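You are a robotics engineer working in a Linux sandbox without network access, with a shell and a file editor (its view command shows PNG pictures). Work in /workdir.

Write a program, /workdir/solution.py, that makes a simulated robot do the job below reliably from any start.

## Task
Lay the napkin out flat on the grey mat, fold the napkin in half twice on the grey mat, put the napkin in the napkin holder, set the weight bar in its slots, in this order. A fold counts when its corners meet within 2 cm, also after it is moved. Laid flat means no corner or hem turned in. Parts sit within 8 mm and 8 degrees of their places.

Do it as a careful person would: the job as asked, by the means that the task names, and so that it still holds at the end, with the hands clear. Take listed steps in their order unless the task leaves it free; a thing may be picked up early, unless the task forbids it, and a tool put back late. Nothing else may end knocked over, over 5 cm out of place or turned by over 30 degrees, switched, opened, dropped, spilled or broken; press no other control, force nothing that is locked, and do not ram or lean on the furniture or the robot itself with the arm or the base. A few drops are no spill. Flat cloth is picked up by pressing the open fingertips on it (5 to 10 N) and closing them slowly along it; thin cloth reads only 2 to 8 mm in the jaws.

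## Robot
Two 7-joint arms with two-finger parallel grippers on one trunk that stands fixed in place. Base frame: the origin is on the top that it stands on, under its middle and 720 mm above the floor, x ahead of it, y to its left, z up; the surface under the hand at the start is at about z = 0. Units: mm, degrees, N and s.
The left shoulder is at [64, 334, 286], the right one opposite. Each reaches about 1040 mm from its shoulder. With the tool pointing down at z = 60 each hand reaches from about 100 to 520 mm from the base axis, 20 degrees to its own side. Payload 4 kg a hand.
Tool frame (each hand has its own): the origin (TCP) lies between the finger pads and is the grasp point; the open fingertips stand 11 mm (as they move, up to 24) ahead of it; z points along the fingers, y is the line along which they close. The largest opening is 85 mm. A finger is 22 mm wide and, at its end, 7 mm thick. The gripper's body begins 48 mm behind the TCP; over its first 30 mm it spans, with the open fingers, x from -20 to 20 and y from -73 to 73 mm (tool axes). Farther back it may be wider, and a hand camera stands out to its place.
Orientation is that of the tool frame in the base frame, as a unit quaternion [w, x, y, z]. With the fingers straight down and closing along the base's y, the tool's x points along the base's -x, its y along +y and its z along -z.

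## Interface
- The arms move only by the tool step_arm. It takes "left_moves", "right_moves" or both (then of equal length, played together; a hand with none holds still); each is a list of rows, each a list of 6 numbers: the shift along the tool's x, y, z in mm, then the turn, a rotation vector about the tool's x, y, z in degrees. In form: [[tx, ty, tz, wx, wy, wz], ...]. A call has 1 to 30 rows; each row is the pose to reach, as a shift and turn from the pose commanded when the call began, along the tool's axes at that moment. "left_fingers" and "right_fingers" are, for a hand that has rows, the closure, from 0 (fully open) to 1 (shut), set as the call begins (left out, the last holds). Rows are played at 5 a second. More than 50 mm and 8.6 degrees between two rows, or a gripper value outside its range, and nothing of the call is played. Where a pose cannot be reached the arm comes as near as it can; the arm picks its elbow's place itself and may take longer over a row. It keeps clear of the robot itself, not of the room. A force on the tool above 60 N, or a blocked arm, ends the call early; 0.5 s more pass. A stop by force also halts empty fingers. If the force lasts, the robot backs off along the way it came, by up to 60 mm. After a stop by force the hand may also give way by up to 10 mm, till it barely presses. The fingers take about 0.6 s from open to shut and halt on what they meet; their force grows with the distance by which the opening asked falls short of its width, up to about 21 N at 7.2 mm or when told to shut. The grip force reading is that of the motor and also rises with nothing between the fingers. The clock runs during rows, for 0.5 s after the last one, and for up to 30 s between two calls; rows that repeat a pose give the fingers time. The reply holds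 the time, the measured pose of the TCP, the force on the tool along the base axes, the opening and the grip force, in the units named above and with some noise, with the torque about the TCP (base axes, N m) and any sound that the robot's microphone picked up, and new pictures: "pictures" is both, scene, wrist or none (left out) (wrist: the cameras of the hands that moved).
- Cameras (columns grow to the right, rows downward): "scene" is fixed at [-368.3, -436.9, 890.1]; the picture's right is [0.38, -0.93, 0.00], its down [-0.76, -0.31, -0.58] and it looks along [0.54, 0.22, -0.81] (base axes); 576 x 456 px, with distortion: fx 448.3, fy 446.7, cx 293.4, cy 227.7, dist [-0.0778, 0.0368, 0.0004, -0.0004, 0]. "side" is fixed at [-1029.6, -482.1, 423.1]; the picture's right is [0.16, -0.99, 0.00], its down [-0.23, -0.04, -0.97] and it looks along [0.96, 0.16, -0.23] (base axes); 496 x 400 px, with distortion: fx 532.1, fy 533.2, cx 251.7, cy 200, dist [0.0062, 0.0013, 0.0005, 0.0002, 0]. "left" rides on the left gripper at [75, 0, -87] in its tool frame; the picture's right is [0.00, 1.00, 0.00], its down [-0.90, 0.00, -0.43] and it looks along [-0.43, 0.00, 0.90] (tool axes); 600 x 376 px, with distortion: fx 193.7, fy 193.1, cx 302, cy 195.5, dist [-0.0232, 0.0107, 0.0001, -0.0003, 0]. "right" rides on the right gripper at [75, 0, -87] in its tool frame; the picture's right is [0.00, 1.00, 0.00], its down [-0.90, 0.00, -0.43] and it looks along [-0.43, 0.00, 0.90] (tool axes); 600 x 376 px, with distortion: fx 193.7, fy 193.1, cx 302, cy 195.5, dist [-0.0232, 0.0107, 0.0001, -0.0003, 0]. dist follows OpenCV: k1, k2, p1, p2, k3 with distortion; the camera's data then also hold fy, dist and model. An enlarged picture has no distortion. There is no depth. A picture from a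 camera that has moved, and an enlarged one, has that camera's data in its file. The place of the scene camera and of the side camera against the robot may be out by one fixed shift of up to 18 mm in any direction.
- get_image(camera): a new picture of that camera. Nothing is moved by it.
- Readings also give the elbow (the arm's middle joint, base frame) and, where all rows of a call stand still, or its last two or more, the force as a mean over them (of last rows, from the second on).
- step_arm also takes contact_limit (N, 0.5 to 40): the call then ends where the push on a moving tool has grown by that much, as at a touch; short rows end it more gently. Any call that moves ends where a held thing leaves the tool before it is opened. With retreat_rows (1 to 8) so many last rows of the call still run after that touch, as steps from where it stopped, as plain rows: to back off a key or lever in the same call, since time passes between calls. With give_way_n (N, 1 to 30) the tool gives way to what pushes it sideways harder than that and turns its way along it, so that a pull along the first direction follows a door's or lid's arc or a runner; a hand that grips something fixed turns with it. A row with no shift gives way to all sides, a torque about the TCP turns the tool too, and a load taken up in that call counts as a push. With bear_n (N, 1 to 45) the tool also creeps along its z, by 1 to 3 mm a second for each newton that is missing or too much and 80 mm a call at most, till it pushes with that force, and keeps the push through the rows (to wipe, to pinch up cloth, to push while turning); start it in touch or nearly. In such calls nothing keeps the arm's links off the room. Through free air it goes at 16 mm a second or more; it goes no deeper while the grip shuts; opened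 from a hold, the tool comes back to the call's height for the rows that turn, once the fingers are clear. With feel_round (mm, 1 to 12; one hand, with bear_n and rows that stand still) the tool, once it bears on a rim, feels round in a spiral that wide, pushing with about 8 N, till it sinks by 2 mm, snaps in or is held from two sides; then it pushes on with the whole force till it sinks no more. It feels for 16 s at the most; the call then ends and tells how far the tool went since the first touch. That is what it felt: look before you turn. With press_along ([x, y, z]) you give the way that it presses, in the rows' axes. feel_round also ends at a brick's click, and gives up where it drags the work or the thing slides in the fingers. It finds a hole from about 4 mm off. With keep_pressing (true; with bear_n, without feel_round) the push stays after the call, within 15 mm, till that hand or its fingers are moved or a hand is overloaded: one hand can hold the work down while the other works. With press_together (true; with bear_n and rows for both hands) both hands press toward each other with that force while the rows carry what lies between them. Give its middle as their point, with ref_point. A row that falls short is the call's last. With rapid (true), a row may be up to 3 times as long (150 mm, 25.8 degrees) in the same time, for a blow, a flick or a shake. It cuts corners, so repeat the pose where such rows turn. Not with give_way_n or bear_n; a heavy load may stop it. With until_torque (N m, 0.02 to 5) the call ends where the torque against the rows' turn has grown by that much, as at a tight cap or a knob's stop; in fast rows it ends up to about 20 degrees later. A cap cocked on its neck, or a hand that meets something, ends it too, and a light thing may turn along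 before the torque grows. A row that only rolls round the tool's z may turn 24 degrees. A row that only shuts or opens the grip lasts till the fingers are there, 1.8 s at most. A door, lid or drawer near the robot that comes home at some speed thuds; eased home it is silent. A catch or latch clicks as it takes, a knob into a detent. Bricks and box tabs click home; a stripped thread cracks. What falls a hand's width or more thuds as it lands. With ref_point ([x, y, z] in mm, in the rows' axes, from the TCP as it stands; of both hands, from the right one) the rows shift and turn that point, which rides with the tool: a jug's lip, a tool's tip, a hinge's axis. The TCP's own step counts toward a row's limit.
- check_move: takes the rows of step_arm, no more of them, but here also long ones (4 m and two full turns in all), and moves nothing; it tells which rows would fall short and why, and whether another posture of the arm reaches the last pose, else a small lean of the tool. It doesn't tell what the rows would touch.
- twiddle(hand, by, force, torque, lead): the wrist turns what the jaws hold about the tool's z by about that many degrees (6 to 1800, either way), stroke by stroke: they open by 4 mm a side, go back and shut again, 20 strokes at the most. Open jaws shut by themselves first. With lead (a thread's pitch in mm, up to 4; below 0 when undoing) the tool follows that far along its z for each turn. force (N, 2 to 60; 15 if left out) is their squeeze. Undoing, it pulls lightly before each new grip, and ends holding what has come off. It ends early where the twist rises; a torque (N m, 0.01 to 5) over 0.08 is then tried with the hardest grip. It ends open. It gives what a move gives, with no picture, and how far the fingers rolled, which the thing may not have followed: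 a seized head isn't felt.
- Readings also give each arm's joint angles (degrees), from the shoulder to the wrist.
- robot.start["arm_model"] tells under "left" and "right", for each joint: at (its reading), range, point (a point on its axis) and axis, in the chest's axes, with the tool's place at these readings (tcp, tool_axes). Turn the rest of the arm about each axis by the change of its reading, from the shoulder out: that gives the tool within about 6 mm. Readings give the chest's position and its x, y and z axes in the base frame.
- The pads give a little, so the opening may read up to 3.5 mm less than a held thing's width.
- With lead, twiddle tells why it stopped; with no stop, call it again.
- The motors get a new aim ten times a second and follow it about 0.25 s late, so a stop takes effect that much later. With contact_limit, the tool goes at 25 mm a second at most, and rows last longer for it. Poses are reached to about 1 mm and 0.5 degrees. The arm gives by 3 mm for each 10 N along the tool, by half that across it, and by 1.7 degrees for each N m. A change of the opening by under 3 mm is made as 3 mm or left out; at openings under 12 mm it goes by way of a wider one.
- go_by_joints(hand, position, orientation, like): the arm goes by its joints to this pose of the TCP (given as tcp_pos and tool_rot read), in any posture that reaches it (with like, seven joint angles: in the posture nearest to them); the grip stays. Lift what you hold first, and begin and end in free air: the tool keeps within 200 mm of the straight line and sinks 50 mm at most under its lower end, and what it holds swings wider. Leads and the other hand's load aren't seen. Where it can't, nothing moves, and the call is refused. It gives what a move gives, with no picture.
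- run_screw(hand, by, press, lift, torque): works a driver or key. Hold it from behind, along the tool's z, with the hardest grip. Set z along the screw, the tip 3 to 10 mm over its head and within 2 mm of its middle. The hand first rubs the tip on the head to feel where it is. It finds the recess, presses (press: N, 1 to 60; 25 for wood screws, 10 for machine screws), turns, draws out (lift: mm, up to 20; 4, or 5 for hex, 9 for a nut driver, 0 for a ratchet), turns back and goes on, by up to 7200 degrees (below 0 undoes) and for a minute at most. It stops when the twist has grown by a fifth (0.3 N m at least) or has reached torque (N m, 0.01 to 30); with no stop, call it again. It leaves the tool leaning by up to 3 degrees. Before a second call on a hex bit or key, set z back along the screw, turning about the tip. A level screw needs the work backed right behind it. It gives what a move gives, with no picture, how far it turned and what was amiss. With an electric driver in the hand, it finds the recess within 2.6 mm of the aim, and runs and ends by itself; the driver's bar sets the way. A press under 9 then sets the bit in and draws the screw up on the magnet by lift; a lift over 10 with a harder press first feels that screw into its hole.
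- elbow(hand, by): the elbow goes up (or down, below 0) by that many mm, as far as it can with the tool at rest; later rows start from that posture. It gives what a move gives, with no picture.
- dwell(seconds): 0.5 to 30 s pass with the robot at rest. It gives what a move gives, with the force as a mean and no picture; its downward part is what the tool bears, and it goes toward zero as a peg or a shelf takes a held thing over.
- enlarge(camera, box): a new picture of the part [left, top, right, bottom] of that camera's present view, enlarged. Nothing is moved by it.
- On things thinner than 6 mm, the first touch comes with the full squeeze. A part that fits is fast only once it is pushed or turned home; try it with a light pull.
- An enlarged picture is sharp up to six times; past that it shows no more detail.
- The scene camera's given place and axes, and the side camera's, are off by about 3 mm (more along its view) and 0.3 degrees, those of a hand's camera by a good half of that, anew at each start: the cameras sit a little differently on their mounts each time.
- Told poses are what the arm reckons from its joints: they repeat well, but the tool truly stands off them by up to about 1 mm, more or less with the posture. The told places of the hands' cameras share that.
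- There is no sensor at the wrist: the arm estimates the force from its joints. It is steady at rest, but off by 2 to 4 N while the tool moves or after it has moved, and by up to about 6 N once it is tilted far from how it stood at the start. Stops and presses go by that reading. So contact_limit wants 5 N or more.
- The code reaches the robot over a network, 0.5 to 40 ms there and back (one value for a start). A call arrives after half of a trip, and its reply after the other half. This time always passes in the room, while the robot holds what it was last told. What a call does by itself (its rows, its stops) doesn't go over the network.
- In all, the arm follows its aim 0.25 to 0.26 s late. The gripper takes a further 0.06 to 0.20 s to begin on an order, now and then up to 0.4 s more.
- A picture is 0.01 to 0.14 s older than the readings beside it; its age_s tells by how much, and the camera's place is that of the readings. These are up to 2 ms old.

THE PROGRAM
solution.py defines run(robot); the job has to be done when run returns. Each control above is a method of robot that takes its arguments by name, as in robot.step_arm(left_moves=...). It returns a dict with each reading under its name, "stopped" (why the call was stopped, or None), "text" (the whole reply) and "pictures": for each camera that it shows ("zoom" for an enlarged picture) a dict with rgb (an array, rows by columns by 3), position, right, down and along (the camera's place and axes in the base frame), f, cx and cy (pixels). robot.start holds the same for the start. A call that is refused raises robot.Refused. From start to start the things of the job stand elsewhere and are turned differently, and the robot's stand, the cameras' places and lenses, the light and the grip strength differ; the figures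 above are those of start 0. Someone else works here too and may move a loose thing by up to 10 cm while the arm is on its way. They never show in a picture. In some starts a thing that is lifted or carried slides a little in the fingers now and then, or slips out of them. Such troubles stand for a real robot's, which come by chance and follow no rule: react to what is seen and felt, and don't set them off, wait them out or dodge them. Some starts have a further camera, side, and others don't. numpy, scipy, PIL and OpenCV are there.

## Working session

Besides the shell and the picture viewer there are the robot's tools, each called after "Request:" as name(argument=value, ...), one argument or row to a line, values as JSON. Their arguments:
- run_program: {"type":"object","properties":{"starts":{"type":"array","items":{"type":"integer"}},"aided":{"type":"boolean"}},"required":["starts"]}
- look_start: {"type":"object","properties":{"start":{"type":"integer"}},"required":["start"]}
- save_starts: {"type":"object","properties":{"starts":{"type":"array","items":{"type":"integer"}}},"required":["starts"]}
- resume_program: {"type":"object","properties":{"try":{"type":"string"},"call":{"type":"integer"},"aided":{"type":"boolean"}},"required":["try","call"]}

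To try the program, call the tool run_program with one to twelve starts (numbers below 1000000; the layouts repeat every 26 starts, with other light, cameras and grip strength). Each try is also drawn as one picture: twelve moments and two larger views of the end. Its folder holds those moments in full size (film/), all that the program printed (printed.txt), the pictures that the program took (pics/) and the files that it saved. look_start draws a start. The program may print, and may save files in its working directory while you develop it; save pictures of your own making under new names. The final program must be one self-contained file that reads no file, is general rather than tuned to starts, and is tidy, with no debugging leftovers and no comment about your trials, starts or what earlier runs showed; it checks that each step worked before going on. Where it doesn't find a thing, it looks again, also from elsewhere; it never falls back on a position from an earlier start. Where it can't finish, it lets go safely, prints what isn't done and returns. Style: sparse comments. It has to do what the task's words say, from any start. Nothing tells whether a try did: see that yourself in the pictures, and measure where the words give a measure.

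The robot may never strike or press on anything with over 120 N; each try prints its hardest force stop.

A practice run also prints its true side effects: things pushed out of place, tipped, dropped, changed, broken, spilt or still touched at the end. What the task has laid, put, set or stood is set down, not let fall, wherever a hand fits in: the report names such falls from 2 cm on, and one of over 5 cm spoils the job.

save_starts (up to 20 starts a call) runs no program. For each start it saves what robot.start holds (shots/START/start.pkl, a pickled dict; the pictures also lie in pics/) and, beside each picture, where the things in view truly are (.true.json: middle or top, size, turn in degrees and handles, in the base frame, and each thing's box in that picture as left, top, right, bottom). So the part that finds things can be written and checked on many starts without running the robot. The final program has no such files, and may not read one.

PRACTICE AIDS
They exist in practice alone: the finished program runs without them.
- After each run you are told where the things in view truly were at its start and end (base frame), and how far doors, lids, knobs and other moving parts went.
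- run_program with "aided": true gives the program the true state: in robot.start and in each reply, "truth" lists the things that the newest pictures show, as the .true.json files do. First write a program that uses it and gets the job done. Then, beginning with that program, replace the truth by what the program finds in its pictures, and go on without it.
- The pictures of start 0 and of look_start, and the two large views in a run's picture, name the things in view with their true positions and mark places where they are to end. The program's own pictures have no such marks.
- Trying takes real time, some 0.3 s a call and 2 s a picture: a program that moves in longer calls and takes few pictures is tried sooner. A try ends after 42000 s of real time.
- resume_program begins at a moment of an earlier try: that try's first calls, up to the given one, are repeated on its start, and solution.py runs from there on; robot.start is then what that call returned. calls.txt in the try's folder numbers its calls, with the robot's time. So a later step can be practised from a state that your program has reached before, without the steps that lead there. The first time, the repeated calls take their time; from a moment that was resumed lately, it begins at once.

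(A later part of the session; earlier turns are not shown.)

```bash
cd /workdir && cat src/d_job.py; cat mk.sh; cat w/e27.py
```

```text
def trailing(way, start, back):
    """Poses along a way for a hand that draws the napkin: it turns as the napkin does and leans ahead of it."""
    axle, last = start + AXLE * back, start
    for p in way:
        for q in np.linspace(last, p[:2], 20):
            back = unit(axle - q)
            axle = q + AXLE * back
        last = p[:2]
        lean = Rotation.from_rotvec(25 * at(-left_of(back), 0), degrees=True).as_matrix()
        yield p, lean @ reachable('right', last - 140 * back, heading(back) + 90)


class Job:
    def __init__(self, robot):
        self.robot = robot
        self.hands = Hands(robot)
        self.cloth = self.plan = self.mat = self.holder = self.bar = None
        self.stripes = {}
        self.folds = self.rounds = self.lack = self.seatings = 0
        self.parked = self.stowed = self.tidied = self.done = False
        self.from_far = self.drawn = self.creased = False

    # Looking

    def look(self, place, R=slanted(), **options):
        self.hands.move({'right': [camera_pose(place, R)]}, pictures='wrist', **options)
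        return self.hands.picture('right')

    def clear_hands(self):
        """Raises both hands and takes the right one aside, into a posture from which it turns either way."""
        hands = self.hands
        hands.shift({hand: (0, 0, max(130 - hands.tip(hand)[2], 0)) for hand in HANDS}, opening=OPENING)
        if np.linalg.norm(hands.tip('left') - hands.tip('right')) < 260:
            hands.shift({'right': (50, -200, 60)})
        hands.swing('right', ((420, -520, 250), tool(90)), [-28, 20, 0, 90, 0, 70, -70])

    def survey(self):
        """Looks down on the napkin."""
        hands = self.hands
        self.clear_hands()
        hands.swing('left', camera_pose((380, -60, 520), tool(90, 270, 12)), [40, 15, 0, 70, 0, 90, 50])
        picture = self.robot.enlarge(camera='left', box=[110, 0, 490, 238])['pictures']['zoom']
        if self.mat is None:
            self.mat = locate(picture, MAT, 0, (60, -330), (320, -30), range(-6, 7, 2))[1]
        self.plan = Plan(picture, (-40, -440), (720, 240), 2.0)
        self.cloth = Cloth(self.plan, largest(self.plan.cloth()))
        return self.cloth

    def find_holder(self):
        low, high = (-20, -760), (330, -420)
        for place in ((170, -570, 400), (120, -640, 450), (240, -520, 450)):
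            score, centre, yaw = locate(self.look(place, opening=0), HOLDER, RIM, low, high, range(-20, 21, 2))
            if score > 0.3:
                picture = self.look(at(centre, 300))
                _, centre, yaw = locate(picture, HOLDER, RIM, centre - 12, centre + 12, [yaw])
                self.holder = between_posts(picture, centre, yaw), yaw
                return
        raise Failed('the napkin holder was not found')

    # Laying flat

    def draw_out(self):
        """Drags the far side away from the robot, which brings the near hem within reach and straightens it."""
        cloth, ends = self.cloth, {}
        for hand, side in zip(HANDS, (1, -1)):
            end = cloth.outline[np.argmax(cloth.outline @ (0.6 * cloth.far + 0.8 * side * left_of(cloth.far)))]
            ends[hand] = cloth.inside(end, 20)
        half = min(np.linalg.norm(ends['left'] - ends['right']) + 40, SIDE - 50) / 2
        goals = {hand: ((620, -30 + side * half), tool(0)) for hand, side in zip(HANDS, (1, -1))}
        if ends['left'][1] - ends['right'][1] < 175:
            del ends['left'], goals['left']
        self.hands.drag({hand: (p, reachable(hand, p, 0, free=True)) for hand, p in ends.items()}, goals)

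    def take_corners(self, edge, guesses):
        """At each corner one finger pins the cloth while the other pushes the hem up. Gives the hem's length."""
        hands, corners = self.hands, dict(guesses)

        def aim(lacking, attempt):
            bite, inset, tilt = BITE + 1 + attempt, INSET + 1.5 * attempt, 2 + 0.4 * attempt
            goals, ahead = {}, 3 - bite / 2
            hands.hover(edge.goals({hand: corners[hand] for hand in lacking}, ahead), bite + 6)
            for hand in lacking:
                corners[hand], *hems = hands.corner(hand, corners[hand], edge.out + edge.sides[hand])
                across = min(hems, key=lambda hem: abs(hem @ edge.out))
                turn = np.clip(heading((-across @ edge.sides[hand], across @ edge.out)), -15, 15)
                turn *= np.sign(left_of(edge.out) @ edge.sides[hand])
                out = direction(heading(edge.out) + turn)
                goals[hand] = (corners[hand] + ahead * out + inset * direction(heading(-edge.sides[hand]) + turn),
                               tool(edge.yaws[hand] + turn, heading(-out), tilt))
            return goals, bite + 6
        hands.gather(HANDS, aim)
        span = np.linalg.norm(hands.tip('left') - hands.tip('right'))
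        hands.carry({hand: [(hands.tip(hand) + at(-10 * edge.out, 40), tool(edge.yaws[hand]))] for hand in HANDS}, pace=20)
        if min(map(hands.width, HANDS)) < FIRM:
            raise Failed('a corner slips in the fingers')
        return span + 2 * INSET

    def outer_corner(self, hand, edge, guess, level=1.5):
        """The corner of all layers together."""
        plan, outward = self.hands.plan(hand, guess, level), unit(edge.out + edge.sides[hand])
        points = plan.xy[plan.cloth() & (np.linalg.norm(plan.xy - guess, axis=-1) < 60)]
        if len(points) < 200:
            raise Unclear('a corner of the napkin is not where it was expected')
        return points[points @ outward > (points @ outward).max() - 1.5].mean(0) + 2 * outward

    def pinch_fold(self, hand, guess, inward, yaw, level):
        """Takes a fold from above, one finger outside it."""
        hands, bite, opening = self.hands, 22, 31
        plan = hands.plan(hand, guess, level)
        grip = plan.edge(plan.cloth(), guess + 15 * inward, -inward) + (bite - opening / 2) * inward
        hands.move({hand: [(at(grip, 35), tool(yaw))]}, opening=opening)
        hands.pinch({hand: (grip, tool(yaw, heading(inward), 3))}, opening)
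        hands.check_grip([hand])
        return grip

    def take_short_hem(self, edge):
        """Gets both ends of the strip's right hem between the pads. The hands raise it for one another."""
        hands, onward, far = self.hands, -edge.out, edge.sides['right']
        _, crease, corner, _ = self.cloth.square
        yaw = heading(onward)
        R = tool(yaw + 90, yaw, 47)

        def ramp(p, z, opening):
            return at(p, z + 6) + opening / 2 * R[:, 1] * np.sign(R[2, 1]), R
        ready = ramp(crease + 75 * far - 70 * onward, 30, 64)
        hands.move({'left': [((330, -100, 120), tool(90))], 'right': [((420, -400, 150), tool(135))]}, opening=70)
        hands.move({'left': [(at(crease + 70 * onward + 6 * far, HOVER), tool(yaw))], 'right': [ready]},
                   pictures='wrist', opening=64)
        grip = self.pinch_fold('left', crease + 50 * onward, far, yaw, 5.0)
        middle = grip + 57 * far + ((crease - grip) @ onward + DEPTH) * onward
        for attempt in range(3):
            start, lifted = middle - (32 + 2 * attempt) * far, at(grip + 3 * far, 55 + 6 * attempt)
            hands.carry({'left': [(at(grip, 30), tool(yaw)), (lifted, tool(yaw, yaw + 180, 18))]}, pace=15)
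            hands.move({'right': [ramp(start - 52 * onward, 3, 64)]}, pace=25)
            hands.move({'right': [ramp(start - 7 * onward, 3, 64)]}, pace=15)
            hands.move({'right': [ramp(middle, 2, 44)], 'left': [(at(grip, 28), tool(yaw, yaw + 180, 10))]},
                       opening={'left': 0, 'right': 44}, pace=15)
            hands.move({'right': [ramp(middle, 3, 24)], 'left': [(at(grip - 4 * far, 12), tool(yaw))]},
                       opening={'left': 0, 'right': 24})
            hands.move({'right': [ramp(middle, 3, 0)]}, opening=0)
            if hands.width('right') > DOUBLE or attempt == 2:
                break
            hands.move({'right': [ramp(middle, 3, 14), ramp(middle - 60 * onward, 3, 14), ready]}, opening=14, pace=12)
            hands.stay(['right'], 1, opening=64)
        hands.stay(['left'], 1, opening=40)
        hands.check_grip(['right'])

        post = middle - 49 * far + 32 * onward
        upright = tool(yaw - 90, yaw - 90, 8)
        hands.move({'left': [(at(grip, 70), tool(yaw)), (at(post + 40 * onward - 18 * far, 125), upright)]}, opening=64)
        hands.carry({'right': [(at(middle + 35 * onward, 60), tool(yaw + 90, yaw + 108, 22))]}, pace=20)
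        hands.move({'left': [(at(post + 14 * onward - 28 * far, 92), upright), (at(post, 73), upright)]}, pace=25)
        self.note('around')
        hands.stay(['left'], 1, opening=0)
        hands.check_grip(['left'])
        self.note('taken')
        hands.carry({'left': [(at(post - 30 * onward - 10 * far, 18), tool(yaw - 90, yaw, 12))],
                     'right': [ramp(middle, 6, 0)]}, pace=15)
        hands.move({'right': [ramp(middle, 3, 14)]}, opening=14, pictures='wrist')
        end = edge.place('right', self.outer_corner('right', edge, corner, 3.0), -DEPTH, GRIP - 5)
        hands.move({'right': [ramp(end, 2, 14)]}, pace=12)
        hands.move({'right': [ramp(end, 3, 0)]}, opening=0)
        self.note('held')
        hands.check_grip(HANDS)
        if hands.width('right') < min(hands.width('left') - 0.25, DOUBLE):
            raise Failed('the right hand holds only one layer')

    def note(self, tag):
        pass

    def pinch_side(self, far):
        """Takes the uppermost layer at both ends of a side, whatever its shape. Gives the hands' yaws."""
        hands, yaws = self.hands, {'left': 270, 'right': 90}
        ends = self.cloth.ends(far)

        def aim(lacking, attempt):
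            places = {hand: self.cloth.inside(ends[hand], 26 + 5 * attempt) for hand in lacking}
            goals = {hand: (p, reachable(hand, p, yaws[hand])) for hand, p in places.items()}
            hands.hover(goals, 40 + 5 * attempt)
            return goals, 40 + 5 * attempt
        hands.move({'left': [((450, 120, 200), tool(180))]})
        hands.gather(HANDS, aim)
        return yaws

    def shake_out(self):
        """Hangs the napkin by one side and lays it down again. What hung lowest are true corners, to be taken next."""
        hands, cloth, far = self.hands, self.cloth, self.from_far
        yaws, span = dict.fromkeys(HANDS, 90), SIDE + 2 - 2 * INSET
        self.from_far, self.creased = not far, self.creased or far
        if not far and cloth.lengths[0] > 250 and abs(cloth.far[1]) < 0.4:
            out = -unit(left_of(cloth.square[1] - cloth.square[0]))
            edge = Edge(out, -left_of(out), dict.fromkeys(HANDS, heading(-out) + 90))
            with suppress(Unclear):
                self.take_corners(edge, dict(zip(HANDS, cloth.square[:2])))
        if not any(map(hands.holds, HANDS)):
            yaws = self.pinch_side(far)
        turn, origin = (0, np.array([0, -45])) if far else (ASKEW, np.array([17, -94]))
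        edge = Edge(direction(turn), direction(turn + 90), {hand: yaw + turn for hand, yaw in yaws.items()})

        def route(span, *stations):
            hem = {hand: origin + side * (span / 2 + INSET) for hand, side in edge.sides.items()}
            return edge.route(hem, *stations)
        start = (hands.tip('left')[0] + hands.tip('right')[0]) / 2
        held = np.clip(np.linalg.norm(hands.tip('left') - hands.tip('right')), 120, span)
        hands.carry(route(held, (max(start - 60, 330), 190, 0), (270, 400, 15)) if far else
                    route(held, (min(start + 80, 560), 170, 0), (570, 400, -15)), pace=35)
        span = hands.stretch(span)
        hands.carry(route(span, (285, 330, 12), (350, 305, 0), (475, 160, -10), (590, 55, -18), (645, 39, -18)) if far else
                    route(span, (555, 330, -12), (490, 305, 0), (365, 160, 15), (240, 50, 27), (182, 39, 27)), pace=30)
        hands.stay(HANDS, 1, opening=50)
        hands.shift({hand: (-30 if far else 30, 0, 60) for hand in HANDS})

    def lay_flat(self):
        """Hanging undoes what is turned over; drawing to and fro unrolls what is turned under."""
        cloth = self.cloth
        self.rounds += self.from_far
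        if self.from_far and cloth.measures(SIDE, SIDE, 70, 0.8) and abs(cloth.far[1]) < 0.3 and self.rounds % 3:
            self.from_far = False
            self.slide_home()
        elif min(p[0] for p in cloth.ends(self.from_far).values()) < (290 if self.from_far else 230) and not self.drawn:
            self.drawn = True
            self.draw_out()
        else:
            self.drawn = False
            self.shake_out()

    def slide_home(self):
        """Draws the open napkin onto the mat, as near to the robot's feet as it fits."""
        cloth = self.cloth
        far = direction(ASKEW - 1)
        near_right = (FOOT + 3) * far + (BASES['right'] @ left_of(far) + FOOT + 1) * left_of(far)
        targets = {'left': near_right + SIDE * left_of(far), 'right': near_right}
        tools = {'left': tool(0, 180, 25), 'right': tool(0, 222, 34)}
        starts, ends = {}, {}
        for hand, corner, side in (('left', 0, -1), ('right', 1, 1)):
            starts[hand] = cloth.square[corner] + 40 * cloth.far + 32 * side * left_of(cloth.far), tools[hand]
            ends[hand] = targets[hand] + 40 * far + 32 * side * left_of(far), tools[hand]
        self.hands.drag(starts, ends, pace=15)

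    # Folding

    def skew(self):
        """Stretches one diagonal, so that the first fold falls with its upper layer a little to the left."""
        hands, corners = self.hands, self.cloth.square
        excess = np.linalg.norm(corners[0] - corners[2]) - np.linalg.norm(corners[1] - corners[3])
        way = unit(corners[3] - corners[1])
        post, start = corners[1] + 22 * way, corners[3] - 22 * way
        pin = post, reachable('right', post, 0, free=True)
        hands.drag({'left': (start, tool(45)), 'right': pin},
                   {'left': (start + np.clip(20 + 0.64 * excess, 0, 30) * way, tool(45)), 'right': pin}, pace=4)

    def first_fold(self):
        """Hangs the napkin by its far corners, lays the near half down turned over and the far half on top of it."""
        hands, cloth = self.hands, self.cloth
        self.from_far = True
        for hand, corner, inward in (('left', 3, -left_of(cloth.far)), ('right', 2, left_of(cloth.far))):
            hem = self.plan.edge(self.plan.cloth(), cloth.square[corner] + 30 * (inward - cloth.far), -inward)
            self.stripes[hand] = self.plan.first_stripe(hem, inward)
        span = self.take_corners(Edge(cloth.far, left_of(cloth.far), dict.fromkeys(HANDS, heading(cloth.far) + 90)),
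                                 {'left': cloth.square[3], 'right': cloth.square[2]})
        half = np.clip(span + 3, SIDE, SIDE + 5) / 2
        edge = Edge(direction(0), direction(90), dict.fromkeys(HANDS, 90))
        hem = np.array([self.mat[0] + MAT.half[0] - 20, -111])
        corners = {hand: hem + side * half for hand, side in edge.sides.items()}
        hands.carry(edge.route(corners, (-8, 170, 0)), pace=35)
< truncated lines 266-373 >
        self.find_holder()
        centre, yaw = self.holder
        inward = left_of(cloth.far)
        hands.move({'right': [((380, -400, 200), tool(90))]})
        hands.hover({'right': (cloth.centre - 80 * inward, tool(heading(inward) + 90))}, opening, 110)
        plan = Plan(hands.picture('right'), cloth.centre - 170, cloth.centre + 170, 10.0, 1.0)
        grip = plan.edge(largest(plan.cloth()), cloth.centre, -inward, 10) + (bite - opening / 2) * inward
        hands.pinch({'right': (grip, tool(heading(inward) + 90, heading(inward), 10))}, opening)
        hands.check_grip(['right'])

        def stations(course, *places):
            # Held by a ridge that wedges the fingers, the napkin comes to lie more to the right.
            goal = centre - 77.5 * direction(yaw) + (7 if hands.width('right') > WEDGED else 1) * direction(yaw + 90)
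            return [at(goal + x * direction(course) + y * direction(course + 90), z) for x, y, z in places]
        way = [at(grip - 8 * inward, 22), at(grip - 45 * inward, 32)]
        way += stations(yaw, (355, 300, 32), (375, 200, 32), (375, -70, 32))
        hands.carry({'right': list(trailing(way, grip, inward))}, pace=30, pictures='wrist')
        swing = [(375 - AXLE * direction(angle)[0], -AXLE * direction(angle)[1], 32) for angle in (90, 67, 45, 22, 0)]
        course = yaw - np.clip(self.drift(), -7, 7)
        rest = stations(course, *swing, (215, 0, 80), (135, 0, 85), (95, 0, 45), (0, 0, 27))
        hands.carry({'right': list(trailing(way + rest, grip, inward))[len(way):]}, pace=30)
        hands.stay(['right'], 1, opening=38)
        self.stowed, self.lack = True, 30
        hands.rise(['right'], 110)
        hands.shift({'right': (60, -100, 40)})

    def napkin_in_holder(self):
        centre, yaw = self.holder
        self.plan = Plan(self.look(at(centre + [115, -20], 300), opening=0), centre - 170, centre + 170, 8.0, 1.0)
        offsets = (self.plan.xy - centre) @ np.array([direction(yaw), direction(yaw + 90)]).T
        return Cloth(self.plan, self.plan.pile() & (np.abs(offsets) < 113).all(-1))

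    def tidy(self):
        """Evens the napkin's corners again where carrying has drawn the top layer back."""
        cloth = self.napkin_in_holder()
        corner, far, inward = cloth.square[2], cloth.far, left_of(cloth.far)
        force, gap = 4.5, np.inf
        for attempt in range(6):
            # The stripes repeat; the length from the hems to the fold tells roughly how much the top layer lacks.
            length = (corner - self.plan.edge(cloth.mask, corner + 50 * inward, -far)) @ far
            guess = corner - np.clip((2 * length - SIDE + self.lack) / 2, 10, 45) * far + 3 * inward
            upper = self.upper_corner(self.plan, guess, inward, -far, 'right')
            short, narrow = (0, 0) if upper is None else np.maximum(((corner - upper) @ far, (upper - corner) @ inward), 0)
            before, gap, self.lack = gap, np.hypot(short, narrow), max(short - 14, 10)
            if gap < 14.5 or attempt == 5:
                break
            force += gap > before - 2
            start = upper - 45 * far + 12 * inward
            end = start + np.clip(short - 2, 0, 28) * far - max(narrow - 5, 0) * inward
            R = reachable('right', start, heading(far) + 90)
            self.hands.drag({'right': (start, R)}, {'right': (end, R)}, 5, force, 8.0)
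            cloth = self.napkin_in_holder()
        if gap > 24 or not cloth.measures(SIDE / 2, SIDE / 2, 45, 0.75):
            self.fetch()
            raise Failed('the napkin has come undone in the holder')
        self.tidied = True

    def fetch(self):
        """Draws the napkin out of the holder again."""
        hands, grip = self.hands, self.holder[0] + [55, 0]
        goal = {'right': (grip, reachable('right', grip, 90))}
        hands.hover(goal, 51)
        hands.pinch(goal, 51, 8.0)
        hands.carry({'right': [(at(grip, 120), goal['right'][1]), (at(grip + [280, 0], 140), tool(90))]}, pace=25)
        self.stowed, self.folds = False, 0

    # The weight bar

    def find_bar(self):
        """Its middle, its heading and the height of its foot: on the table, or else on the holder."""
        for shape, place in product((BAR, FALLEN_BAR), ((430, -470, 400), (480, -330, 420), (330, -560, 450))):
            picture = self.look(place, slanted(90), opening=0)
            score, centre, along = locate(picture, shape, shape.height, (170, -770), (715, -250), range(0, shape.period, 3))
            if self.stowed and (score < 0.55 or np.abs(centre - self.holder[0]).max() < 110):
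                found = self.bar_on_holder(centre if score > 0.55 else self.holder[0])
                if found is not None:
                    return *found, RIM
            elif score > 0.55:
                return centre, along, 0.0
        raise Unclear('the weight bar was not found')

    def bar_on_holder(self, near):
        """The place of its knob and the bar's heading, or None."""
        centre, yaw = self.holder
        picture = self.look(at(near + [45, 0], 300), opening=0)
        low, high = np.maximum(near - 85, centre - 112), np.minimum(near + 85, centre + 112)
        score, knob, _ = locate(picture, KNOB, RIM + 32, low, high, [0])
        if score < 0.25:
            return None
        return knob, locate(picture, BAR, RIM + 10, knob - 20, knob + 20, yaw + np.arange(45, 136, 3))[2]

    def sight_bar(self, centre, yaw, reach, shape=BAR):
        """How well and where the hand's newest picture shows the bar near a place, and the heading across it."""
        headings = [yaw + turn + side for turn in range(76, 105, 2) for side in range(0, shape.period, 180)]
        score, centre, along = locate(self.hands.picture('right'), shape, shape.height, centre - reach, centre + reach, headings)
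        return score, centre, along - 90

    def right_bar(self, centre, across, yaw):
        """Stands a bar that lies on its side on its feet again."""
        hands = self.hands
        knob, yaw = centre - 19 * direction(across), wrap(across, yaw - 90)
        R = slanted(yaw) if direction(across) @ direction(yaw) < 0 else reachable('right', knob, yaw)
        rolled = Rotation.from_rotvec(55 * at(direction(across + 90), 0), degrees=True).as_matrix() @ R
        place = ROOM + 130 * rolled[:2, 2]

        def route(*stations):
            return {'right': [(at(p, z) + 5 * R[:, 2], R) for p, z, R in stations]}
        hands.move(route((knob, 55, R)), opening=50)
        hands.move(route((knob, 13, R)), pace=8, contact_limit=7.0)
        hands.stay(['right'], 1, opening=0)
        self.check_bar()
        hands.carry(route((knob, 32, R), (place, 32, rolled), (place, 28, rolled)), pace=20)
        hands.stay(['right'], 1, opening=50)

    def take_bar(self, centre, along, level):
        """Grips the knob, closing along the bar. Gives the bar's place, the hand's yaw and the height of the bar's foot."""
        hands = self.hands
        yaw = wrap(along - 90, 110 if centre[0] > 500 else -25 if centre[0] > 400 else -90)
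        if level == 0:
            hands.move({'right': [on_knob(centre + 20 * direction(yaw), yaw, 65)]}, opening=50, pictures='wrist')
            fallen, *lying = self.sight_bar(centre, yaw, 30, FALLEN_BAR)
            upright, centre, yaw = self.sight_bar(centre, yaw, 40)
            if fallen > max(upright, 0.4) + 0.3:
                self.right_bar(*lying, yaw)
                raise Failed('the weight bar had fallen over')
            if upright < 0.4:
                raise Unclear('the weight bar is not where it was expected')
        hands.move({'right': [on_knob(centre, yaw, 2 * level + 30)]}, opening=50)
        if not hands.move({'right': [on_knob(centre, yaw, 0)]}, pace=8, contact_limit=7.0):
            hands.shift({'right': (0, 0, 4)})
        hands.stay(['right'], 1, opening=0, pictures='wrist')
        self.check_bar()
        return centre, yaw, level

    def check_bar(self):
        if not 17 < self.hands.width('right') < 28:
            raise Failed('the weight bar is not in the fingers')

    def carry_bar(self, *stations, pace=28):
        self.hands.carry({'right': [on_knob(*station) for station in stations]}, pace=pace)
        self.check_bar()

    def lower_bar(self, place, yaw, height):
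        """Goes down till the bar meets something; gives the height reached."""
        self.hands.move({'right': [on_knob(place, yaw, height)]}, pace=5, contact_limit=7.0)
        return self.hands.tip('right')[2] - on_knob(place, yaw, 0)[0][2]

    def release_bar(self, place, yaw):
        self.check_bar()
        self.hands.stay(['right'], 1, opening=50)
        self.hands.move({'right': [on_knob(place, yaw, 110)]})

    def shift_bar(self, centre, yaw, level, place, aim):
        """Carries the gripped bar low over the table and lays it down; it is turned where there is room."""
        height, turning = POSTS + 16 if level else 18, np.array([ROOM[0], place[1]])
        turn = [(turning, (yaw + aim) / 2, 18), (turning, aim, 18)] if abs(yaw - aim) > 45 else []
        over = [(centre + [170, 0], yaw, height)] if level else []
        self.carry_bar((centre, yaw, height), *over, *turn, (place, aim, 18))
        self.lower_bar(place, aim, -4)
        self.release_bar(place, aim)

    def park_bar(self):
        """Moves the bar to where neither the leaning hand nor the trailing napkin meets it."""
        centre, along, level = self.find_bar()
        if centre[0] - BAR.size * abs(direction(along)[0]) < PARK[0] - 50:
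            self.shift_bar(*self.take_bar(centre, along, level), PARK, 180)
        self.parked = True

    def set_bar(self):
        """The bar is laid before the holder and gripped afresh there, for it may turn in the fingers on a long way."""
        self.clear_hands()
        self.find_holder()
        slots, aim = self.holder
        across, stage = direction(aim), slots + 200 * direction(aim) - 25 * direction(aim + 90)
        centre, yaw, level = self.take_bar(*self.find_bar())
        if level or np.linalg.norm(centre - stage) > 40 or abs(yaw - aim) > 20:
            self.shift_bar(centre, yaw, level, stage, aim)
            self.tidied = level == 0
            return
        score, seen, seen_yaw = self.sight_bar(centre, yaw, 8)
        if score > 0.4:
            slots, aim = slots + ((centre - seen) @ across - 0.7) * across, aim + yaw - seen_yaw
        self.carry_bar((centre, yaw, 18), (slots + 160 * across, aim, RIM + 18),
                       (slots + 70 * across, aim, POSTS + 16), (slots, aim, POSTS + 16))
        for ahead, aside in ((0, 0), (3, 0), (-3, 0), (0, 3), (0, -3)):
            place = slots + ahead * across + aside * left_of(across)
            self.carry_bar((place, aim, POSTS + 12))
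            if self.lower_bar(place, aim, RIM - 6) < RIM + 5:
                self.release_bar(place, aim)
                return self.check_seat()
            self.hands.rise(['right'], on_knob(place, aim, POSTS + 12)[0][2])
        self.shift_bar(slots, aim, RIM, stage, aim)

    def check_seat(self):
        """The knob has to stand over the middle; a bar that does not show well is seated again, twice at most."""
        centre, yaw = self.holder
        found = self.bar_on_holder(centre)
        shown = locate(self.hands.picture('right'), BAR, RIM + 10, centre - 4, centre + 4, yaw + np.arange(88, 93))[0] > 0.38
        self.seatings += 1
        if found is None or np.linalg.norm(found[0] - centre) > 8 or not (shown or self.seatings > 2):
            raise Failed('the weight bar is not in its slots')
        self.done = True

    # The order of things

    def spread(self, hand):
        """Lays out at length what hangs from one hand."""
        hands = self.hands
        other, side = ('right', 1) if hand == 'left' else ('left', -1)
        hands.stay([other], 1, opening=40)
        hands.move({other: [((450, -90 - 300 * side, 300), hands.pose(other)[1])]})
        tip, R = hands.pose(hand)
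        way = (340, -60 + 60 * side, max(tip[2], 140)), (470, -40 + 90 * side, 130), (620, -30 + 140 * side, 45)
        hands.move({hand: [(p, tool(heading(-R[:, 0]))) for p in way]}, pace=30)
        self.from_far = True

    def let_go(self):
        """Sets down what is still held and takes the hands up."""
        hands = self.hands
        holding = [hand for hand in HANDS if hands.holds(hand)]
        if len(holding) == 1 and self.folds == 0 and hands.tip(holding[0])[2] > 90 and hands.width(holding[0]) < 10:
            self.spread(holding[0])
        if holding:
            hands.rise(holding, 30, contact_limit=8.0)
            hands.stay(holding, 1, opening=50)
        self.clear_hands()

    def next_step(self):
        if self.stowed:
            return self.set_bar() if self.tidied else self.tidy()
        cloth = self.survey()
        if not self.parked:
            self.park_bar()
        elif self.folds == 2 and cloth.packet():
            self.put_away()
        elif self.folds == 1 and cloth.strip():
            self.second_fold()
        elif not cloth.flat():
            self.folds = 0
            self.lay_flat()
        elif cloth.centre[0] > 280:
            self.skew()
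            self.survey()
            self.slide_home()
        else:
            self.first_fold()

    def undone(self):
        steps = (('lay the napkin flat and fold it', self.folds > 0), ('fold it again', self.folds > 1),
                 ('put it in the holder', self.tidied), ('set the weight bar in its slots', self.done))
        return [step for step, done in steps if not done]


def run(robot):
    job, troubles = Job(robot), Counter()
    for _ in range(70):
        try:
            job.next_step()
        except (Failed, robot.Refused) as trouble:
            troubles[str(trouble)] += 1
            with suppress(Failed, robot.Refused):
                job.let_go()
        if job.done:
            return
        if max(troubles.values(), default=0) > 12:
            break
    print('Not done:', '; '.join(job.undone()))
    print('Troubles:', '; '.join(troubles))
cd /workdir
if [ -n "$1" ]; then cat src/*.py w/dev.py > solution.py; [ -f "$1" ] && cat "$1" >> solution.py; else
python3 - <<'PY'
import glob,re
s=''.join(open(f).read() for f in sorted(glob.glob('src/*.py')))
s=re.sub(r" *self\.note\(.*\)\n","",s).replace("    def note(self, tag):\n        pass\n\n","")
open('solution.py','w').write(s)
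PY
fi
python3 -m py_compile solution.py && wc -l solution.py

_init = Job.__init__
def init(self, robot):
    _init(self, robot); self.parked = self.from_far = True; self.folds = 1
    self.mat = np.array([182., -180]); self.stripes = {'left': 43., 'right': 35.}
    self.hands.stay(HANDS, pictures='wrist')
Job.__init__ = init
def stop(self): self.done = True
Job.set_bar = stop
NOTES = (); ELB = True
_b = brief
def brief(r, tag=''):
    _b(r, tag); log('      J', *[np.round(r[h + '_joint angles']).astype(int).tolist() for h in HANDS])
```

```bash
cd /workdir && sed -n 262,378p src/d_job.py; cat w/dev.py
```

```text
        edge = Edge(direction(0), direction(90), dict.fromkeys(HANDS, 90))
        hem = np.array([self.mat[0] + MAT.half[0] - 20, -111])
        corners = {hand: hem + side * half for hand, side in edge.sides.items()}
        hands.carry(edge.route(corners, (-8, 170, 0)), pace=35)
        self.lay_lower_half(edge, corners)
        unfolding = {'left': -37, 'right': -25} if self.creased else {'left': -41, 'right': -27}
        for station, options in (((-78, 62, 0), {'pictures': 'wrist'}), ((unfolding, 39, 0), {})):
            corners = self.lower_corners(edge, corners)
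            middle = (corners['left'][1] + corners['right'][1]) / 2 + STAGGER
            aims = {hand: np.array([p[0], middle]) + half * edge.sides[hand] for hand, p in corners.items()}
            hands.carry(edge.route(aims, station), pace=22, **options)
        # Where the layer falls depends on which corner is freed first.
        for hand in HANDS:
            hands.stay([hand], 1, opening=50)
        self.pat_down(edge, aims)
        hands.hover(edge.goals(corners, -15, {'left': -5, 'right': 65}), OPENING, 110)
        self.check_first_fold(edge, corners)
        self.folds = 1

    def lay_lower_half(self, edge, corners):
        """The hanging hem skims the mat so as not to roll under; where it has, a corner lags, and it is laid again."""
        for _ in range(3):
            self.hands.carry(edge.route(corners, (-8, 300, 0), (75, 372, 0)), pace=35)
            self.hands.carry(edge.route(corners, (50, 337, 0), (-20, 330, 0)), pace=24)
            self.hands.carry(edge.route(corners, (-58, 312, 0), (-148, 232, 12), (-238, 140, 24)), pace=28)
            self.hands.carry(edge.route(corners, (-178, 150, 12), (-118, 110, 0)), pace=28, pictures='wrist')
            ahead = [(p - corners[hand]) @ edge.out for hand, p in self.lower_corners(edge, corners).items()]
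            if np.ptp(ahead) < 8 and min(ahead) > -4:
                break

    def lower_corners(self, edge, guesses):
        corners = dict(guesses)
        for hand in HANDS:
            with suppress(Failed):
                corners[hand] = self.hands.corner(hand, guesses[hand], edge.out + edge.sides[hand], 5.0)[0]
        return corners

    def pat_down(self, edge, corners):
        """Flattens the corners that were pinched. The left one is first brushed back, or its tip may roll under."""
        hands, pats = self.hands, edge.goals(corners, -22, 10)
        hands.move({hand: [(at(p, 50), R)] for hand, (p, R) in pats.items()})
        hands.stay(HANDS, 1, opening=0)
        hands.move(edge.route({'left': corners['left']}, (12, 30, 0), (12, 9, 0), (-22, 9, 0), (-22, 30, 0)), pace=12)
        hands.press(pats, 0, 6.0, 2.0)
        hands.rise(HANDS)

    def upper_corner(self, plan, corner, along, across, side):
        """Where the top layer's corner is, by the stripes; None where they do not tell."""
        return self.stripes.get(side) and plan.top_corner(corner, along, across, self.stripes[side])

    def check_first_fold(self, edge, corners):
        for hand, corner in corners.items():
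            upper = self.upper_corner(self.hands.plan(hand, corner, 3.0), corner, -edge.out, -edge.sides[hand], hand)
            if upper is not None:
                ahead, aside = upper - corner
                if np.hypot(ahead, aside) > 21 or aside < -8 or (hand == 'right' and ahead < 2):
                    raise Failed('the corners of the first fold do not meet')

    def second_fold(self):
        """Turns the right half of the strip over onto the left half, keeping it taut so that the fold forms in the middle."""
        hands = self.hands
        near_left, near_right, far_right, far_left = self.cloth.square
        onward = unit(far_left + near_left - far_right - near_right)
        yaw = heading(onward)
        yaws = {'left': yaw - 90, 'right': yaw + 90}
        self.take_short_hem(Edge(-onward, left_of(onward), yaws))
        edge, reach = Edge(onward, left_of(onward), yaws), SIDE / 2 - HELD
        apart = -(hands.tip('left') - hands.tip('right'))[:2] @ edge.sides['right']

        def route(hinge, *stations):
            """A station is the angle through which the half has turned, and how far the left and the right hand lean."""
            hinges = {'left': hinge + apart * edge.sides['left'], 'right': hinge}
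            return {hand: [(at(hinges[hand] - reach * direction(angle)[0] * onward, reach * direction(angle)[1]),
                            tool(yaws[hand], yaw + 180, leans[i])) for angle, *leans in stations]
                    for i, hand in enumerate(HANDS)}
        hinge = hands.tip('right')[:2] + reach * onward
        hands.carry(route(hinge, (15, -12, -40), (35, -10, -25), (60, 0, -10), (85, 0, 0)), pace=28)
        hands.raise_elbows()
        hands.carry(route(hinge, (100, 5, 5)), pace=28, pictures='wrist')
        self.note('over')
        corner = self.outer_corner('right', edge, far_left - 12 * onward)
        hinge = edge.place('right', corner, -SIDE / 2 - 8, GRIP + 5)
        landing = route(hinge, (130, 10, 20), (150, 10, 25), (165, 10, 30), (176, 10, 30))
        landing['left'][-1] = route(hinge, (171, 10, 30))['left'][0]
        hands.carry(landing, pace=22)
        self.note('placed')
        hands.shift({'left': (0, 0, 0), 'right': (0, 0, 7)}, opening=24)
        tip, R = hands.pose('left')
        sweep = {'left': [(at(tip[:2] + ahead * onward, z), R) for ahead, z in ((45, 24), (50, 80))],
                 'right': [(at(edge.place('right', corner, ahead, GRIP + 5), z), tool(yaw + 90, yaw + 180, lean))
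                           for ahead, z, lean in ((4, 17, 20), (9, 80, 0))]}
        hands.move(sweep, pace=15)
        hands.move({'right': [((470, -200, 170), tool(135))]})
        self.folds = 2
        self.note('released')

    # Putting away

    def drift(self):
        """The angle by which the trailing napkin lies off the hand's line."""
        (tip, R), distance = self.hands.pose('right'), 140
        back = -unit(R[:2, 1])
        plan = self.hands.plan('right', tip[:2] + distance * back, 6.0, 150)
        offsets = plan.xy[largest(plan.cloth())] - tip[:2]
        band = offsets[np.abs(offsets @ back - distance) < 15] @ left_of(back)
        if len(band) < 100 or abs(np.ptp(band) - SIDE / 2) > 35:
            return 0.0
        return heading((distance, np.percentile(band, (2, 98)).mean()))

    def put_away(self):
        """Takes the napkin by the middle of its last fold and trails it round to the holder and over its rim."""
        hands, cloth, bite, opening = self.hands, self.cloth, 39, 51
        self.find_holder()
        centre, yaw = self.holder
        inward = left_of(cloth.far)
        hands.move({'right': [((380, -400, 200), tool(90))]})
        hands.hover({'right': (cloth.centre - 80 * inward, tool(heading(inward) + 90))}, opening, 110)


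import sys, time, pickle
T0 = time.time(); LOG = open('log.txt', 'w'); NPIC = [0]
def log(*a): print(*a, file=LOG, flush=True)
def nap(r):
    for t in r.get('truth') or []:
        if t['name'] == 'napkin': return dict(t, own_corners=[t['own_corners'][i] for i in ORDER])
ORDER = [0, 1, 2, 3]
def brief(r, tag=''):
    s = '%-16s t%.1f r%.0f ' % (tag, r['time'], time.time() - T0)
    for h in HANDS:
        w, x, y, z = r[h + '_tool_rot']; R = Rotation.from_quat([x, y, z, w]).as_matrix()
        s += '%s%s F%s w%.1f ' % (h[0], np.round(np.array(r[h + '_tcp_pos']) + 24 * R[:, 2]).astype(int).tolist(), np.round(r[h + '_wrist_force']).astype(int).tolist(), r[h + '_grip_width'])
    s = s.replace(', ', ',')
    if ELB: s += 'E%s%s ' % tuple(str(np.round(r[h + '_elbow']).astype(int).tolist()).replace(' ', '') for h in HANDS)
    t = nap(r)
    if t: s += '| %s %s %s' % (str(np.array(t['own_corners']).astype(int).tolist()).replace(' ', ''), t['lies_open'], t['top_z'])
    if r.get('stopped'): s += ' STOP ' + r['stopped'][14:110]
    log(s)
_step = Arms.step
def step(self, rows, opening=None, **o):
    f = sys._getframe(1)
    while f.f_code.co_name in ('move', 'stay', 'shift', 'step', 'glide', 'carry'): f = f.f_back
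    try: ok = _step(self, rows, opening, **o)
    finally: brief(self.now, '%s:%d' % (f.f_code.co_name[:11], len(next(iter(rows.values())))))
    if 'short' in self.now['text'] and not self.now['stopped']: log('    TEXT', [l for l in self.now['text'].split('\n') if 'short' in l][0][:200])
    if opening in (24, 32, 40) and f.f_code.co_name == 'pinch': JAM[0] += 1
    if f.f_code.co_name == 'pinch' and PT: log('    TEXT', self.now['text'].replace('\n', ' | ')[:PT])
    return ok
JAM = [0]; NSTEP = [0]
PT = 0; ELB = False
Arms.step = step
def save(name, rgb):
    NPIC[0] += 1
    cv2.imwrite('s%02d_%s.png' % (NPIC[0], name), np.ascontiguousarray(np.clip(rgb, 0, 255).astype(np.uint8)[..., ::-1]))
def draw(P, c=None, marks=()):
    im = np.clip(P.rgb, 0, 255).astype(np.uint8).copy()
    px = lambda p: tuple(int(round(v)) for v in ((np.array(p[:2]) - P.low) / P.cell)[::-1])
    if c is not None:
        for p in c.outline: im[px(p)[::-1]] = (0, 255, 0)
        for i, p in enumerate(c.corners): cv2.circle(im, px(p), 3 + i, (0, 0, 255), 1)
    for p in marks: cv2.drawMarker(im, px(p), (255, 255, 0), 0, 8)
    return im[::-1, ::-1]
_survey = Job.survey
def survey(self, *a, **k):
    c = _survey(self, *a, **k)
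    if c is not None:
        log('   SEEN area %.3f' % (c.area / SIDE ** 2), 'flat' if c.flat() else 'no', 'dep %.1f' % min(c.depth(p) for p in c.square), 'corners', c.corners.round().astype(int).tolist(), 'len', c.lengths.round().tolist(), 'sides', c.sides.round().tolist(), 'square', c.square.round().astype(int).tolist())
    verdict(self)
    save('survey', draw(self.plan, c))
    return c
Job.survey = survey
_CAMS = {}
def snap(job, name, cam, P=None, half=None):
    r = job.robot
    if P is None: return save(name, r.get_image(camera=cam)['pictures'][cam]['rgb'])
    if cam in HANDS or cam not in _CAMS:
        try: _CAMS[cam] = r.get_image(camera=cam)['pictures'][cam]
        except Exception: return
    c = _CAMS[cam]
    u, v = project(c, np.array(P, float)); s = half * c['f'] / np.linalg.norm(np.array(P) - c['position'])
    H, W = c['rgb'].shape[:2]; k = H / W
    save(name, r.enlarge(camera=cam, box=[int(max(0, u - s)), int(max(0, v - s * k)), int(min(W, u + s)), int(min(H, v + s * k))])['pictures']['zoom']['rgb'])
_corner = Plan.corner
def corner(self, mask, guess, outward, *a, **k):
    r = _corner(self, mask, guess, outward, *a, **k)
    log('   CORNER', np.round(guess), None if r is None else (r[0].round(1).tolist(), round(heading(r[1])), round(heading(r[2]))))
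    im = draw(self, None, [] if r is None else [r[0]]).copy(); e = (mask & ~(cv2.erode(mask.astype(np.uint8), disc(1)) > 0))[::-1, ::-1]; im[e] = (0, 255, 0)
    c = (np.array(im.shape[:2]) - (np.array(guess) - self.low) / self.cell).astype(int); h = int(90 / self.cell)
    save('corner', im[max(0, c[0] - h):c[0] + h, max(0, c[1] - h):c[1] + h])
    return r
Plan.corner = corner
_locate = locate
def locate(picture, shape, z, low, high, yaws):
    r = _locate(picture, shape, z, low, high, yaws)
    name = [k for k in ('MAT', 'HOLDER', 'BAR', 'KNOB', 'FALLEN_BAR') if globals()[k] is shape][0]
    log('   LOCATE %s z%.0f score %.2f %s %.2f' % (name, z, r[0], r[1].round(1), r[2]))
    return r
PICS_LOCATE = False
_nih = Job.napkin_in_holder
def nih(self):
    c = _nih(self); t = nap(self.hands.now)
    log('   TRAY middle', c.centre.round(1), 'turn %.1f' % heading(c.far), 'len', c.lengths.round().tolist(), 'sides', c.sides.round().tolist(), 'area %.3f' % (c.area / SIDE ** 2), 'truth', t and t['centre'])
    verdict(self); save('tray', draw(self.plan, c)); return c
Job.napkin_in_holder = nih
def variant():
    n = int(open('/workdir/w/variant.txt').read()); open('/workdir/w/variant.txt', 'w').write(str(n + 1)); log('VARIANT', n); return n
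def tips(job, name, hand='right'):
    save(name, job.robot.enlarge(camera=hand, box=[252, 190, 352, 253])['pictures']['zoom']['rgb'])
_fs = Plan.first_stripe
def fs_(self, p, way):
    r = _fs(self, p, way); log('   STRIPE from', np.round(p), r and round(r, 1)); return r
Plan.first_stripe = fs_
_edge = Plan.edge
def edge_(self, mask, p, way, half=6.0):
    r = _edge(self, mask, p, way, half); log('   EDGE', np.round(p), round(heading(way)), r.round(1)); return r
Plan.edge = edge_
def C(h): return np.array(nap(h.now)['own_corners'])[:, :2].astype(float)

def verdict(job):
    t = nap(job.hands.now)
    if not t: return
    c = np.array(t['own_corners'], float); d = lambda i, j: np.linalg.norm(c[i] - c[j])
    log('   TRUE folds', job.folds, 'open', t['lies_open'], 'top', t['top_z'], 'mid', t['centre'], 'd03 %.0f d12 %.0f' % (d(0, 3), d(1, 2)), 'spread %.1f' % max(d(i, j) for i, j in combinations(range(4), 2)), str(c.astype(int).tolist()).replace(' ', ''))
_lg = Job.let_go
def lg_(self):
    log('   LETGO', sys.exc_info()[1]); snap(self, 'letgo', 'scene'); return _lg(self)
Job.let_go = lg_
def shear(h):
    c = C(h); d = lambda i, j: np.linalg.norm(c[i] - c[j])
    log('   SHEAR %.1f' % ((d(0, 2) - d(1, 3)) / 2 ** .5), 'sides', [round(d(i, (i + 1) % 4)) for i in range(4)])

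def zoom(job, hand, P, half):
    c = job.hands.now['pictures'][hand]
    uv = project(c, [at(np.array(P[:2]) + [i * half, j * half], 2) for i in (1, -1) for j in (1, -1)])
    lo, hi = np.clip(uv.min(0), 0, [600, 376]).astype(int), np.clip(uv.max(0), 0, [600, 376]).astype(int)
    return job.robot.enlarge(camera=hand, box=[*map(int, lo), *map(int, hi)])['pictures']['zoom']
def check_hems(self, edge, corners):
    self.hands.hover(edge.goals(corners, -15, {'left': 5, 'right': 50}), OPENING, 110)
    for h in HANDS:
        p = corners[h] - 15 * edge.out - 35 * edge.sides[h]
        save(h, draw(Plan(zoom(self, h, p, 60), p - 55, p + 55, 2.5, 0.35)))
    log('   HEMS', {h: corners[h].round(1).tolist() for h in HANDS}, C(self.hands).tolist())
_skew = Job.skew
def skew_(self):
    shear(self.hands); _skew(self); shear(self.hands)
Job.skew = skew_
def rel(h, tag=''):
    t = nap(h.now); c = np.array(t['own_corners'], float)
    log('   REL', tag, c[0].astype(int).tolist(), str((c[1:] - c[0]).astype(int).tolist()).replace(' ', ''), 'top', t['top_z'], 'spread %.1f' % max(np.linalg.norm(c[i] - c[j]) for i, j in combinations(range(4), 2)), 'mid', t['centre'])

_swing = Arms.swing
def swing_(self, hand, pose, like):
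    try: _swing(self, hand, pose, like)
    finally: log('swing', hand, self.now[hand + '_joint angles'], self.now['time'])
Arms.swing = swing_
_srv = Job.survey
def verdict(job, _v=verdict):
    if not nap(job.hands.now) and job.robot.start.get('truth'): job.hands.stay(['left'], pictures='wrist')
    _v(job)

def note(self, tag):
    h = self.hands; h.stay(HANDS, pictures='wrist'); t = nap(h.now)
    if t:
        c = np.array(t['own_corners'], float); f = lambda v: str(np.round(v).astype(int).tolist()).replace(' ', '')
        log('  S %-8s' % tag, 'c1-tip', f(c[1] - h.tip('right')), 'c2-c1', f(c[2] - c[1]), 'c1-c0', f(c[1] - c[0]), 'c3-c0', f(c[3] - c[0]), 'c1-left', f(c[1] - h.tip('left')), 'w', h.width('left'), h.width('right'))
    save('tips', self.robot.enlarge(camera='right', box=[152, 120, 452, 308])['pictures']['zoom']['rgb'] if tag not in ('over', 'placed') else h.now['pictures']['right']['rgb'][40:340, 60:540])
Job.note = note

_ff = Job.first_fold
def ff_(self):
    self.hands.stay(['left'], pictures='wrist') if self.robot.start.get('truth') and not nap(self.hands.now) else 0
    if nap(self.hands.now):
        c = C(self.hands); ORDER[:] = [ORDER[np.argmin(np.linalg.norm(c - p, axis=1))] for p in self.cloth.square]
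        log('   ORDER', ORDER); shear(self.hands)
    _ff(self)
Job.first_fold = ff_
def check_hems(self, edge, corners): pass
def note(self, tag):
    if tag not in NOTES or not self.robot.start.get('truth'): return
    h = self.hands; h.stay(HANDS, pictures='wrist'); t = nap(h.now)
    if t:
        c = np.array(t['own_corners'], float); f = lambda v: str(np.round(v).astype(int).tolist()).replace(' ', '')
        log('  S %-8s' % tag, 'c1-tip', f(c[1] - h.tip('right')), 'c2-c1', f(c[2] - c[1]), 'c1-c0', f(c[1] - c[0]), 'c3-c0', f(c[3] - c[0]), 'w', h.width('left'), h.width('right'), 'c0', f(c[0]))
    for hand in NOTE_HANDS: save(tag + hand[0], h.now['pictures'][hand]['rgb'][70:340, 120:480])
    if tag in ZOOM: save(tag + 'z', self.robot.enlarge(camera='left', box=[222, 160, 382, 280])['pictures']['zoom']['rgb'])
ZOOM = ()
NOTE_HANDS = ('left',)
NOTES = ('held', 'around')
Job.note = note

_oc = Job.outer_corner
def oc_(self, hand, edge, guess, level=1.5):
    r = _oc(self, hand, edge, guess, level); P = self.hands.plan(hand, guess, level); t = nap(self.hands.now)
    c = [p for p in t['own_corners'] if np.linalg.norm(np.array(p[:2]) - r) < 50] if t else []
    log('  S corner seen', r.round(1), 'true', str(np.array(c).astype(int).tolist()).replace(' ', ''))
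    m = P.cloth(); im = draw(P, None, [r]).copy(); im[(m & ~(cv2.erode(m.astype(np.uint8), disc(1)) > 0))[::-1, ::-1]] = (0, 255, 0)
    im[~P.clear[::-1, ::-1]] //= 2
    for p in c: cv2.circle(im, tuple(int(v) for v in (np.array(im.shape[:2]) - 1 - (np.array(p[:2]) - P.low) / P.cell)[::-1]), 2, (0, 0, 255), -1)
    save('oc', im[50:-50, 50:-50])
    return r
Job.outer_corner = oc_

_uc = Job.upper_corner
def uc_(self, plan, corner, along, across, side):
    r = _uc(self, plan, corner, along, across, side); t = nap(self.hands.now)
    i = 1 if self.folds == 2 else (3 if side == 'left' else 2)
    c = np.array(t['own_corners'][i][:2]) if t else np.zeros(2)
    log('  U f%d %s' % (self.folds + self.stowed, side[0]), 'est-guess', None if r is None else (r - corner).round().astype(int).tolist(), 'err', None if r is None else (r - c).round().astype(int).tolist(), 'stripe', self.stripes.get(side))
    im = draw(plan, None, [] if r is None else [r]).copy(); px = lambda p: (np.array(im.shape[:2]) - 1 - (np.array(p[:2]) - plan.low) / plan.cell).astype(int)
    cv2.circle(im, tuple(int(v) for v in px(c)[::-1]), 2, (0, 0, 255), -1)
    k = px(corner + 22 * (along + across)); h = int(55 / plan.cell)
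    save('up', im[max(0, k[0] - h):k[0] + h, max(0, k[1] - h):k[1] + h])
    return r
Job.upper_corner = uc_
_sb = Job.set_bar
def sb_(self):
    _sb(self); self.hands.stay(['right'], pictures='wrist')
    for t in self.hands.now.get('truth') or []:
        if t['name'] == 'weight bar': log('  X BAR', self.done, str(t['centre']).replace(' ', ''), t['yaw'], t['tilt'])
        if t['name'] == 'napkin holder' and 'centre' in t: log('  X hold', str((np.array(t['centre'][:2]) - self.holder[0]).round(1).tolist()).replace(' ', ''))
Job.set_bar = sb_

_so = Job.shake_out
def so_(self):
    log('  X', 'far' if self.from_far else 'near'); _so(self)
Job.shake_out = so_
_do = Job.draw_out
def do_(self):
    log('  X draw'); _do(self)
Job.draw_out = do_
_note = Job.note
def note(self, tag):
    if tag != 'trail': return _note(self, tag)
    t = nap(self.hands.now); P = self.hands.plan('right', self.hands.tip('right')[:2] + [80, 0], 5.0, 130); m = largest(P.cloth())
    log('  X trail', t and str((np.array(t['centre'][:2]) - self.holder[0]).round().astype(int).tolist()).replace(' ', '')); save('trail', draw(P))
Job.note = note

_pinch = Hands.pinch
def pinch(self, goals, opening, level=0.0):
    self.press(goals, opening, level=level); pre = {h: (np.degrees(np.arcsin(self.pose(h)[1][2, 1])), np.degrees(np.arcsin(goals[h][1][2, 1])), self.force(h)[2]) for h in goals}
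    self.stay(goals, 1, bear_n=8.0, opening=0)
    for h in goals: log('  P', sys._getframe(2).f_code.co_name, sys._getframe(3).f_code.co_name, h, '%.2f %.2f %.1f' % pre[h], self.width(h))
    if any(self.width(h) < FIRM for h in goals): log('  X weak', ''.join(h[0] for h in goals if self.width(h) < FIRM))
    self.settle(goals)
Hands.pinch = pinch

_llh = Job.lay_lower_half
def llh_(self, edge, corners):
    t0 = self.hands.now['time']; _llh(self, edge, corners)
    if nap(self.hands.now): log('  X lay %.0fs' % (self.hands.now['time'] - t0), str((C(self.hands)[:2] - [corners[h] for h in HANDS]).round().astype(int).tolist()).replace(' ', ''))
Job.lay_lower_half = llh_
```

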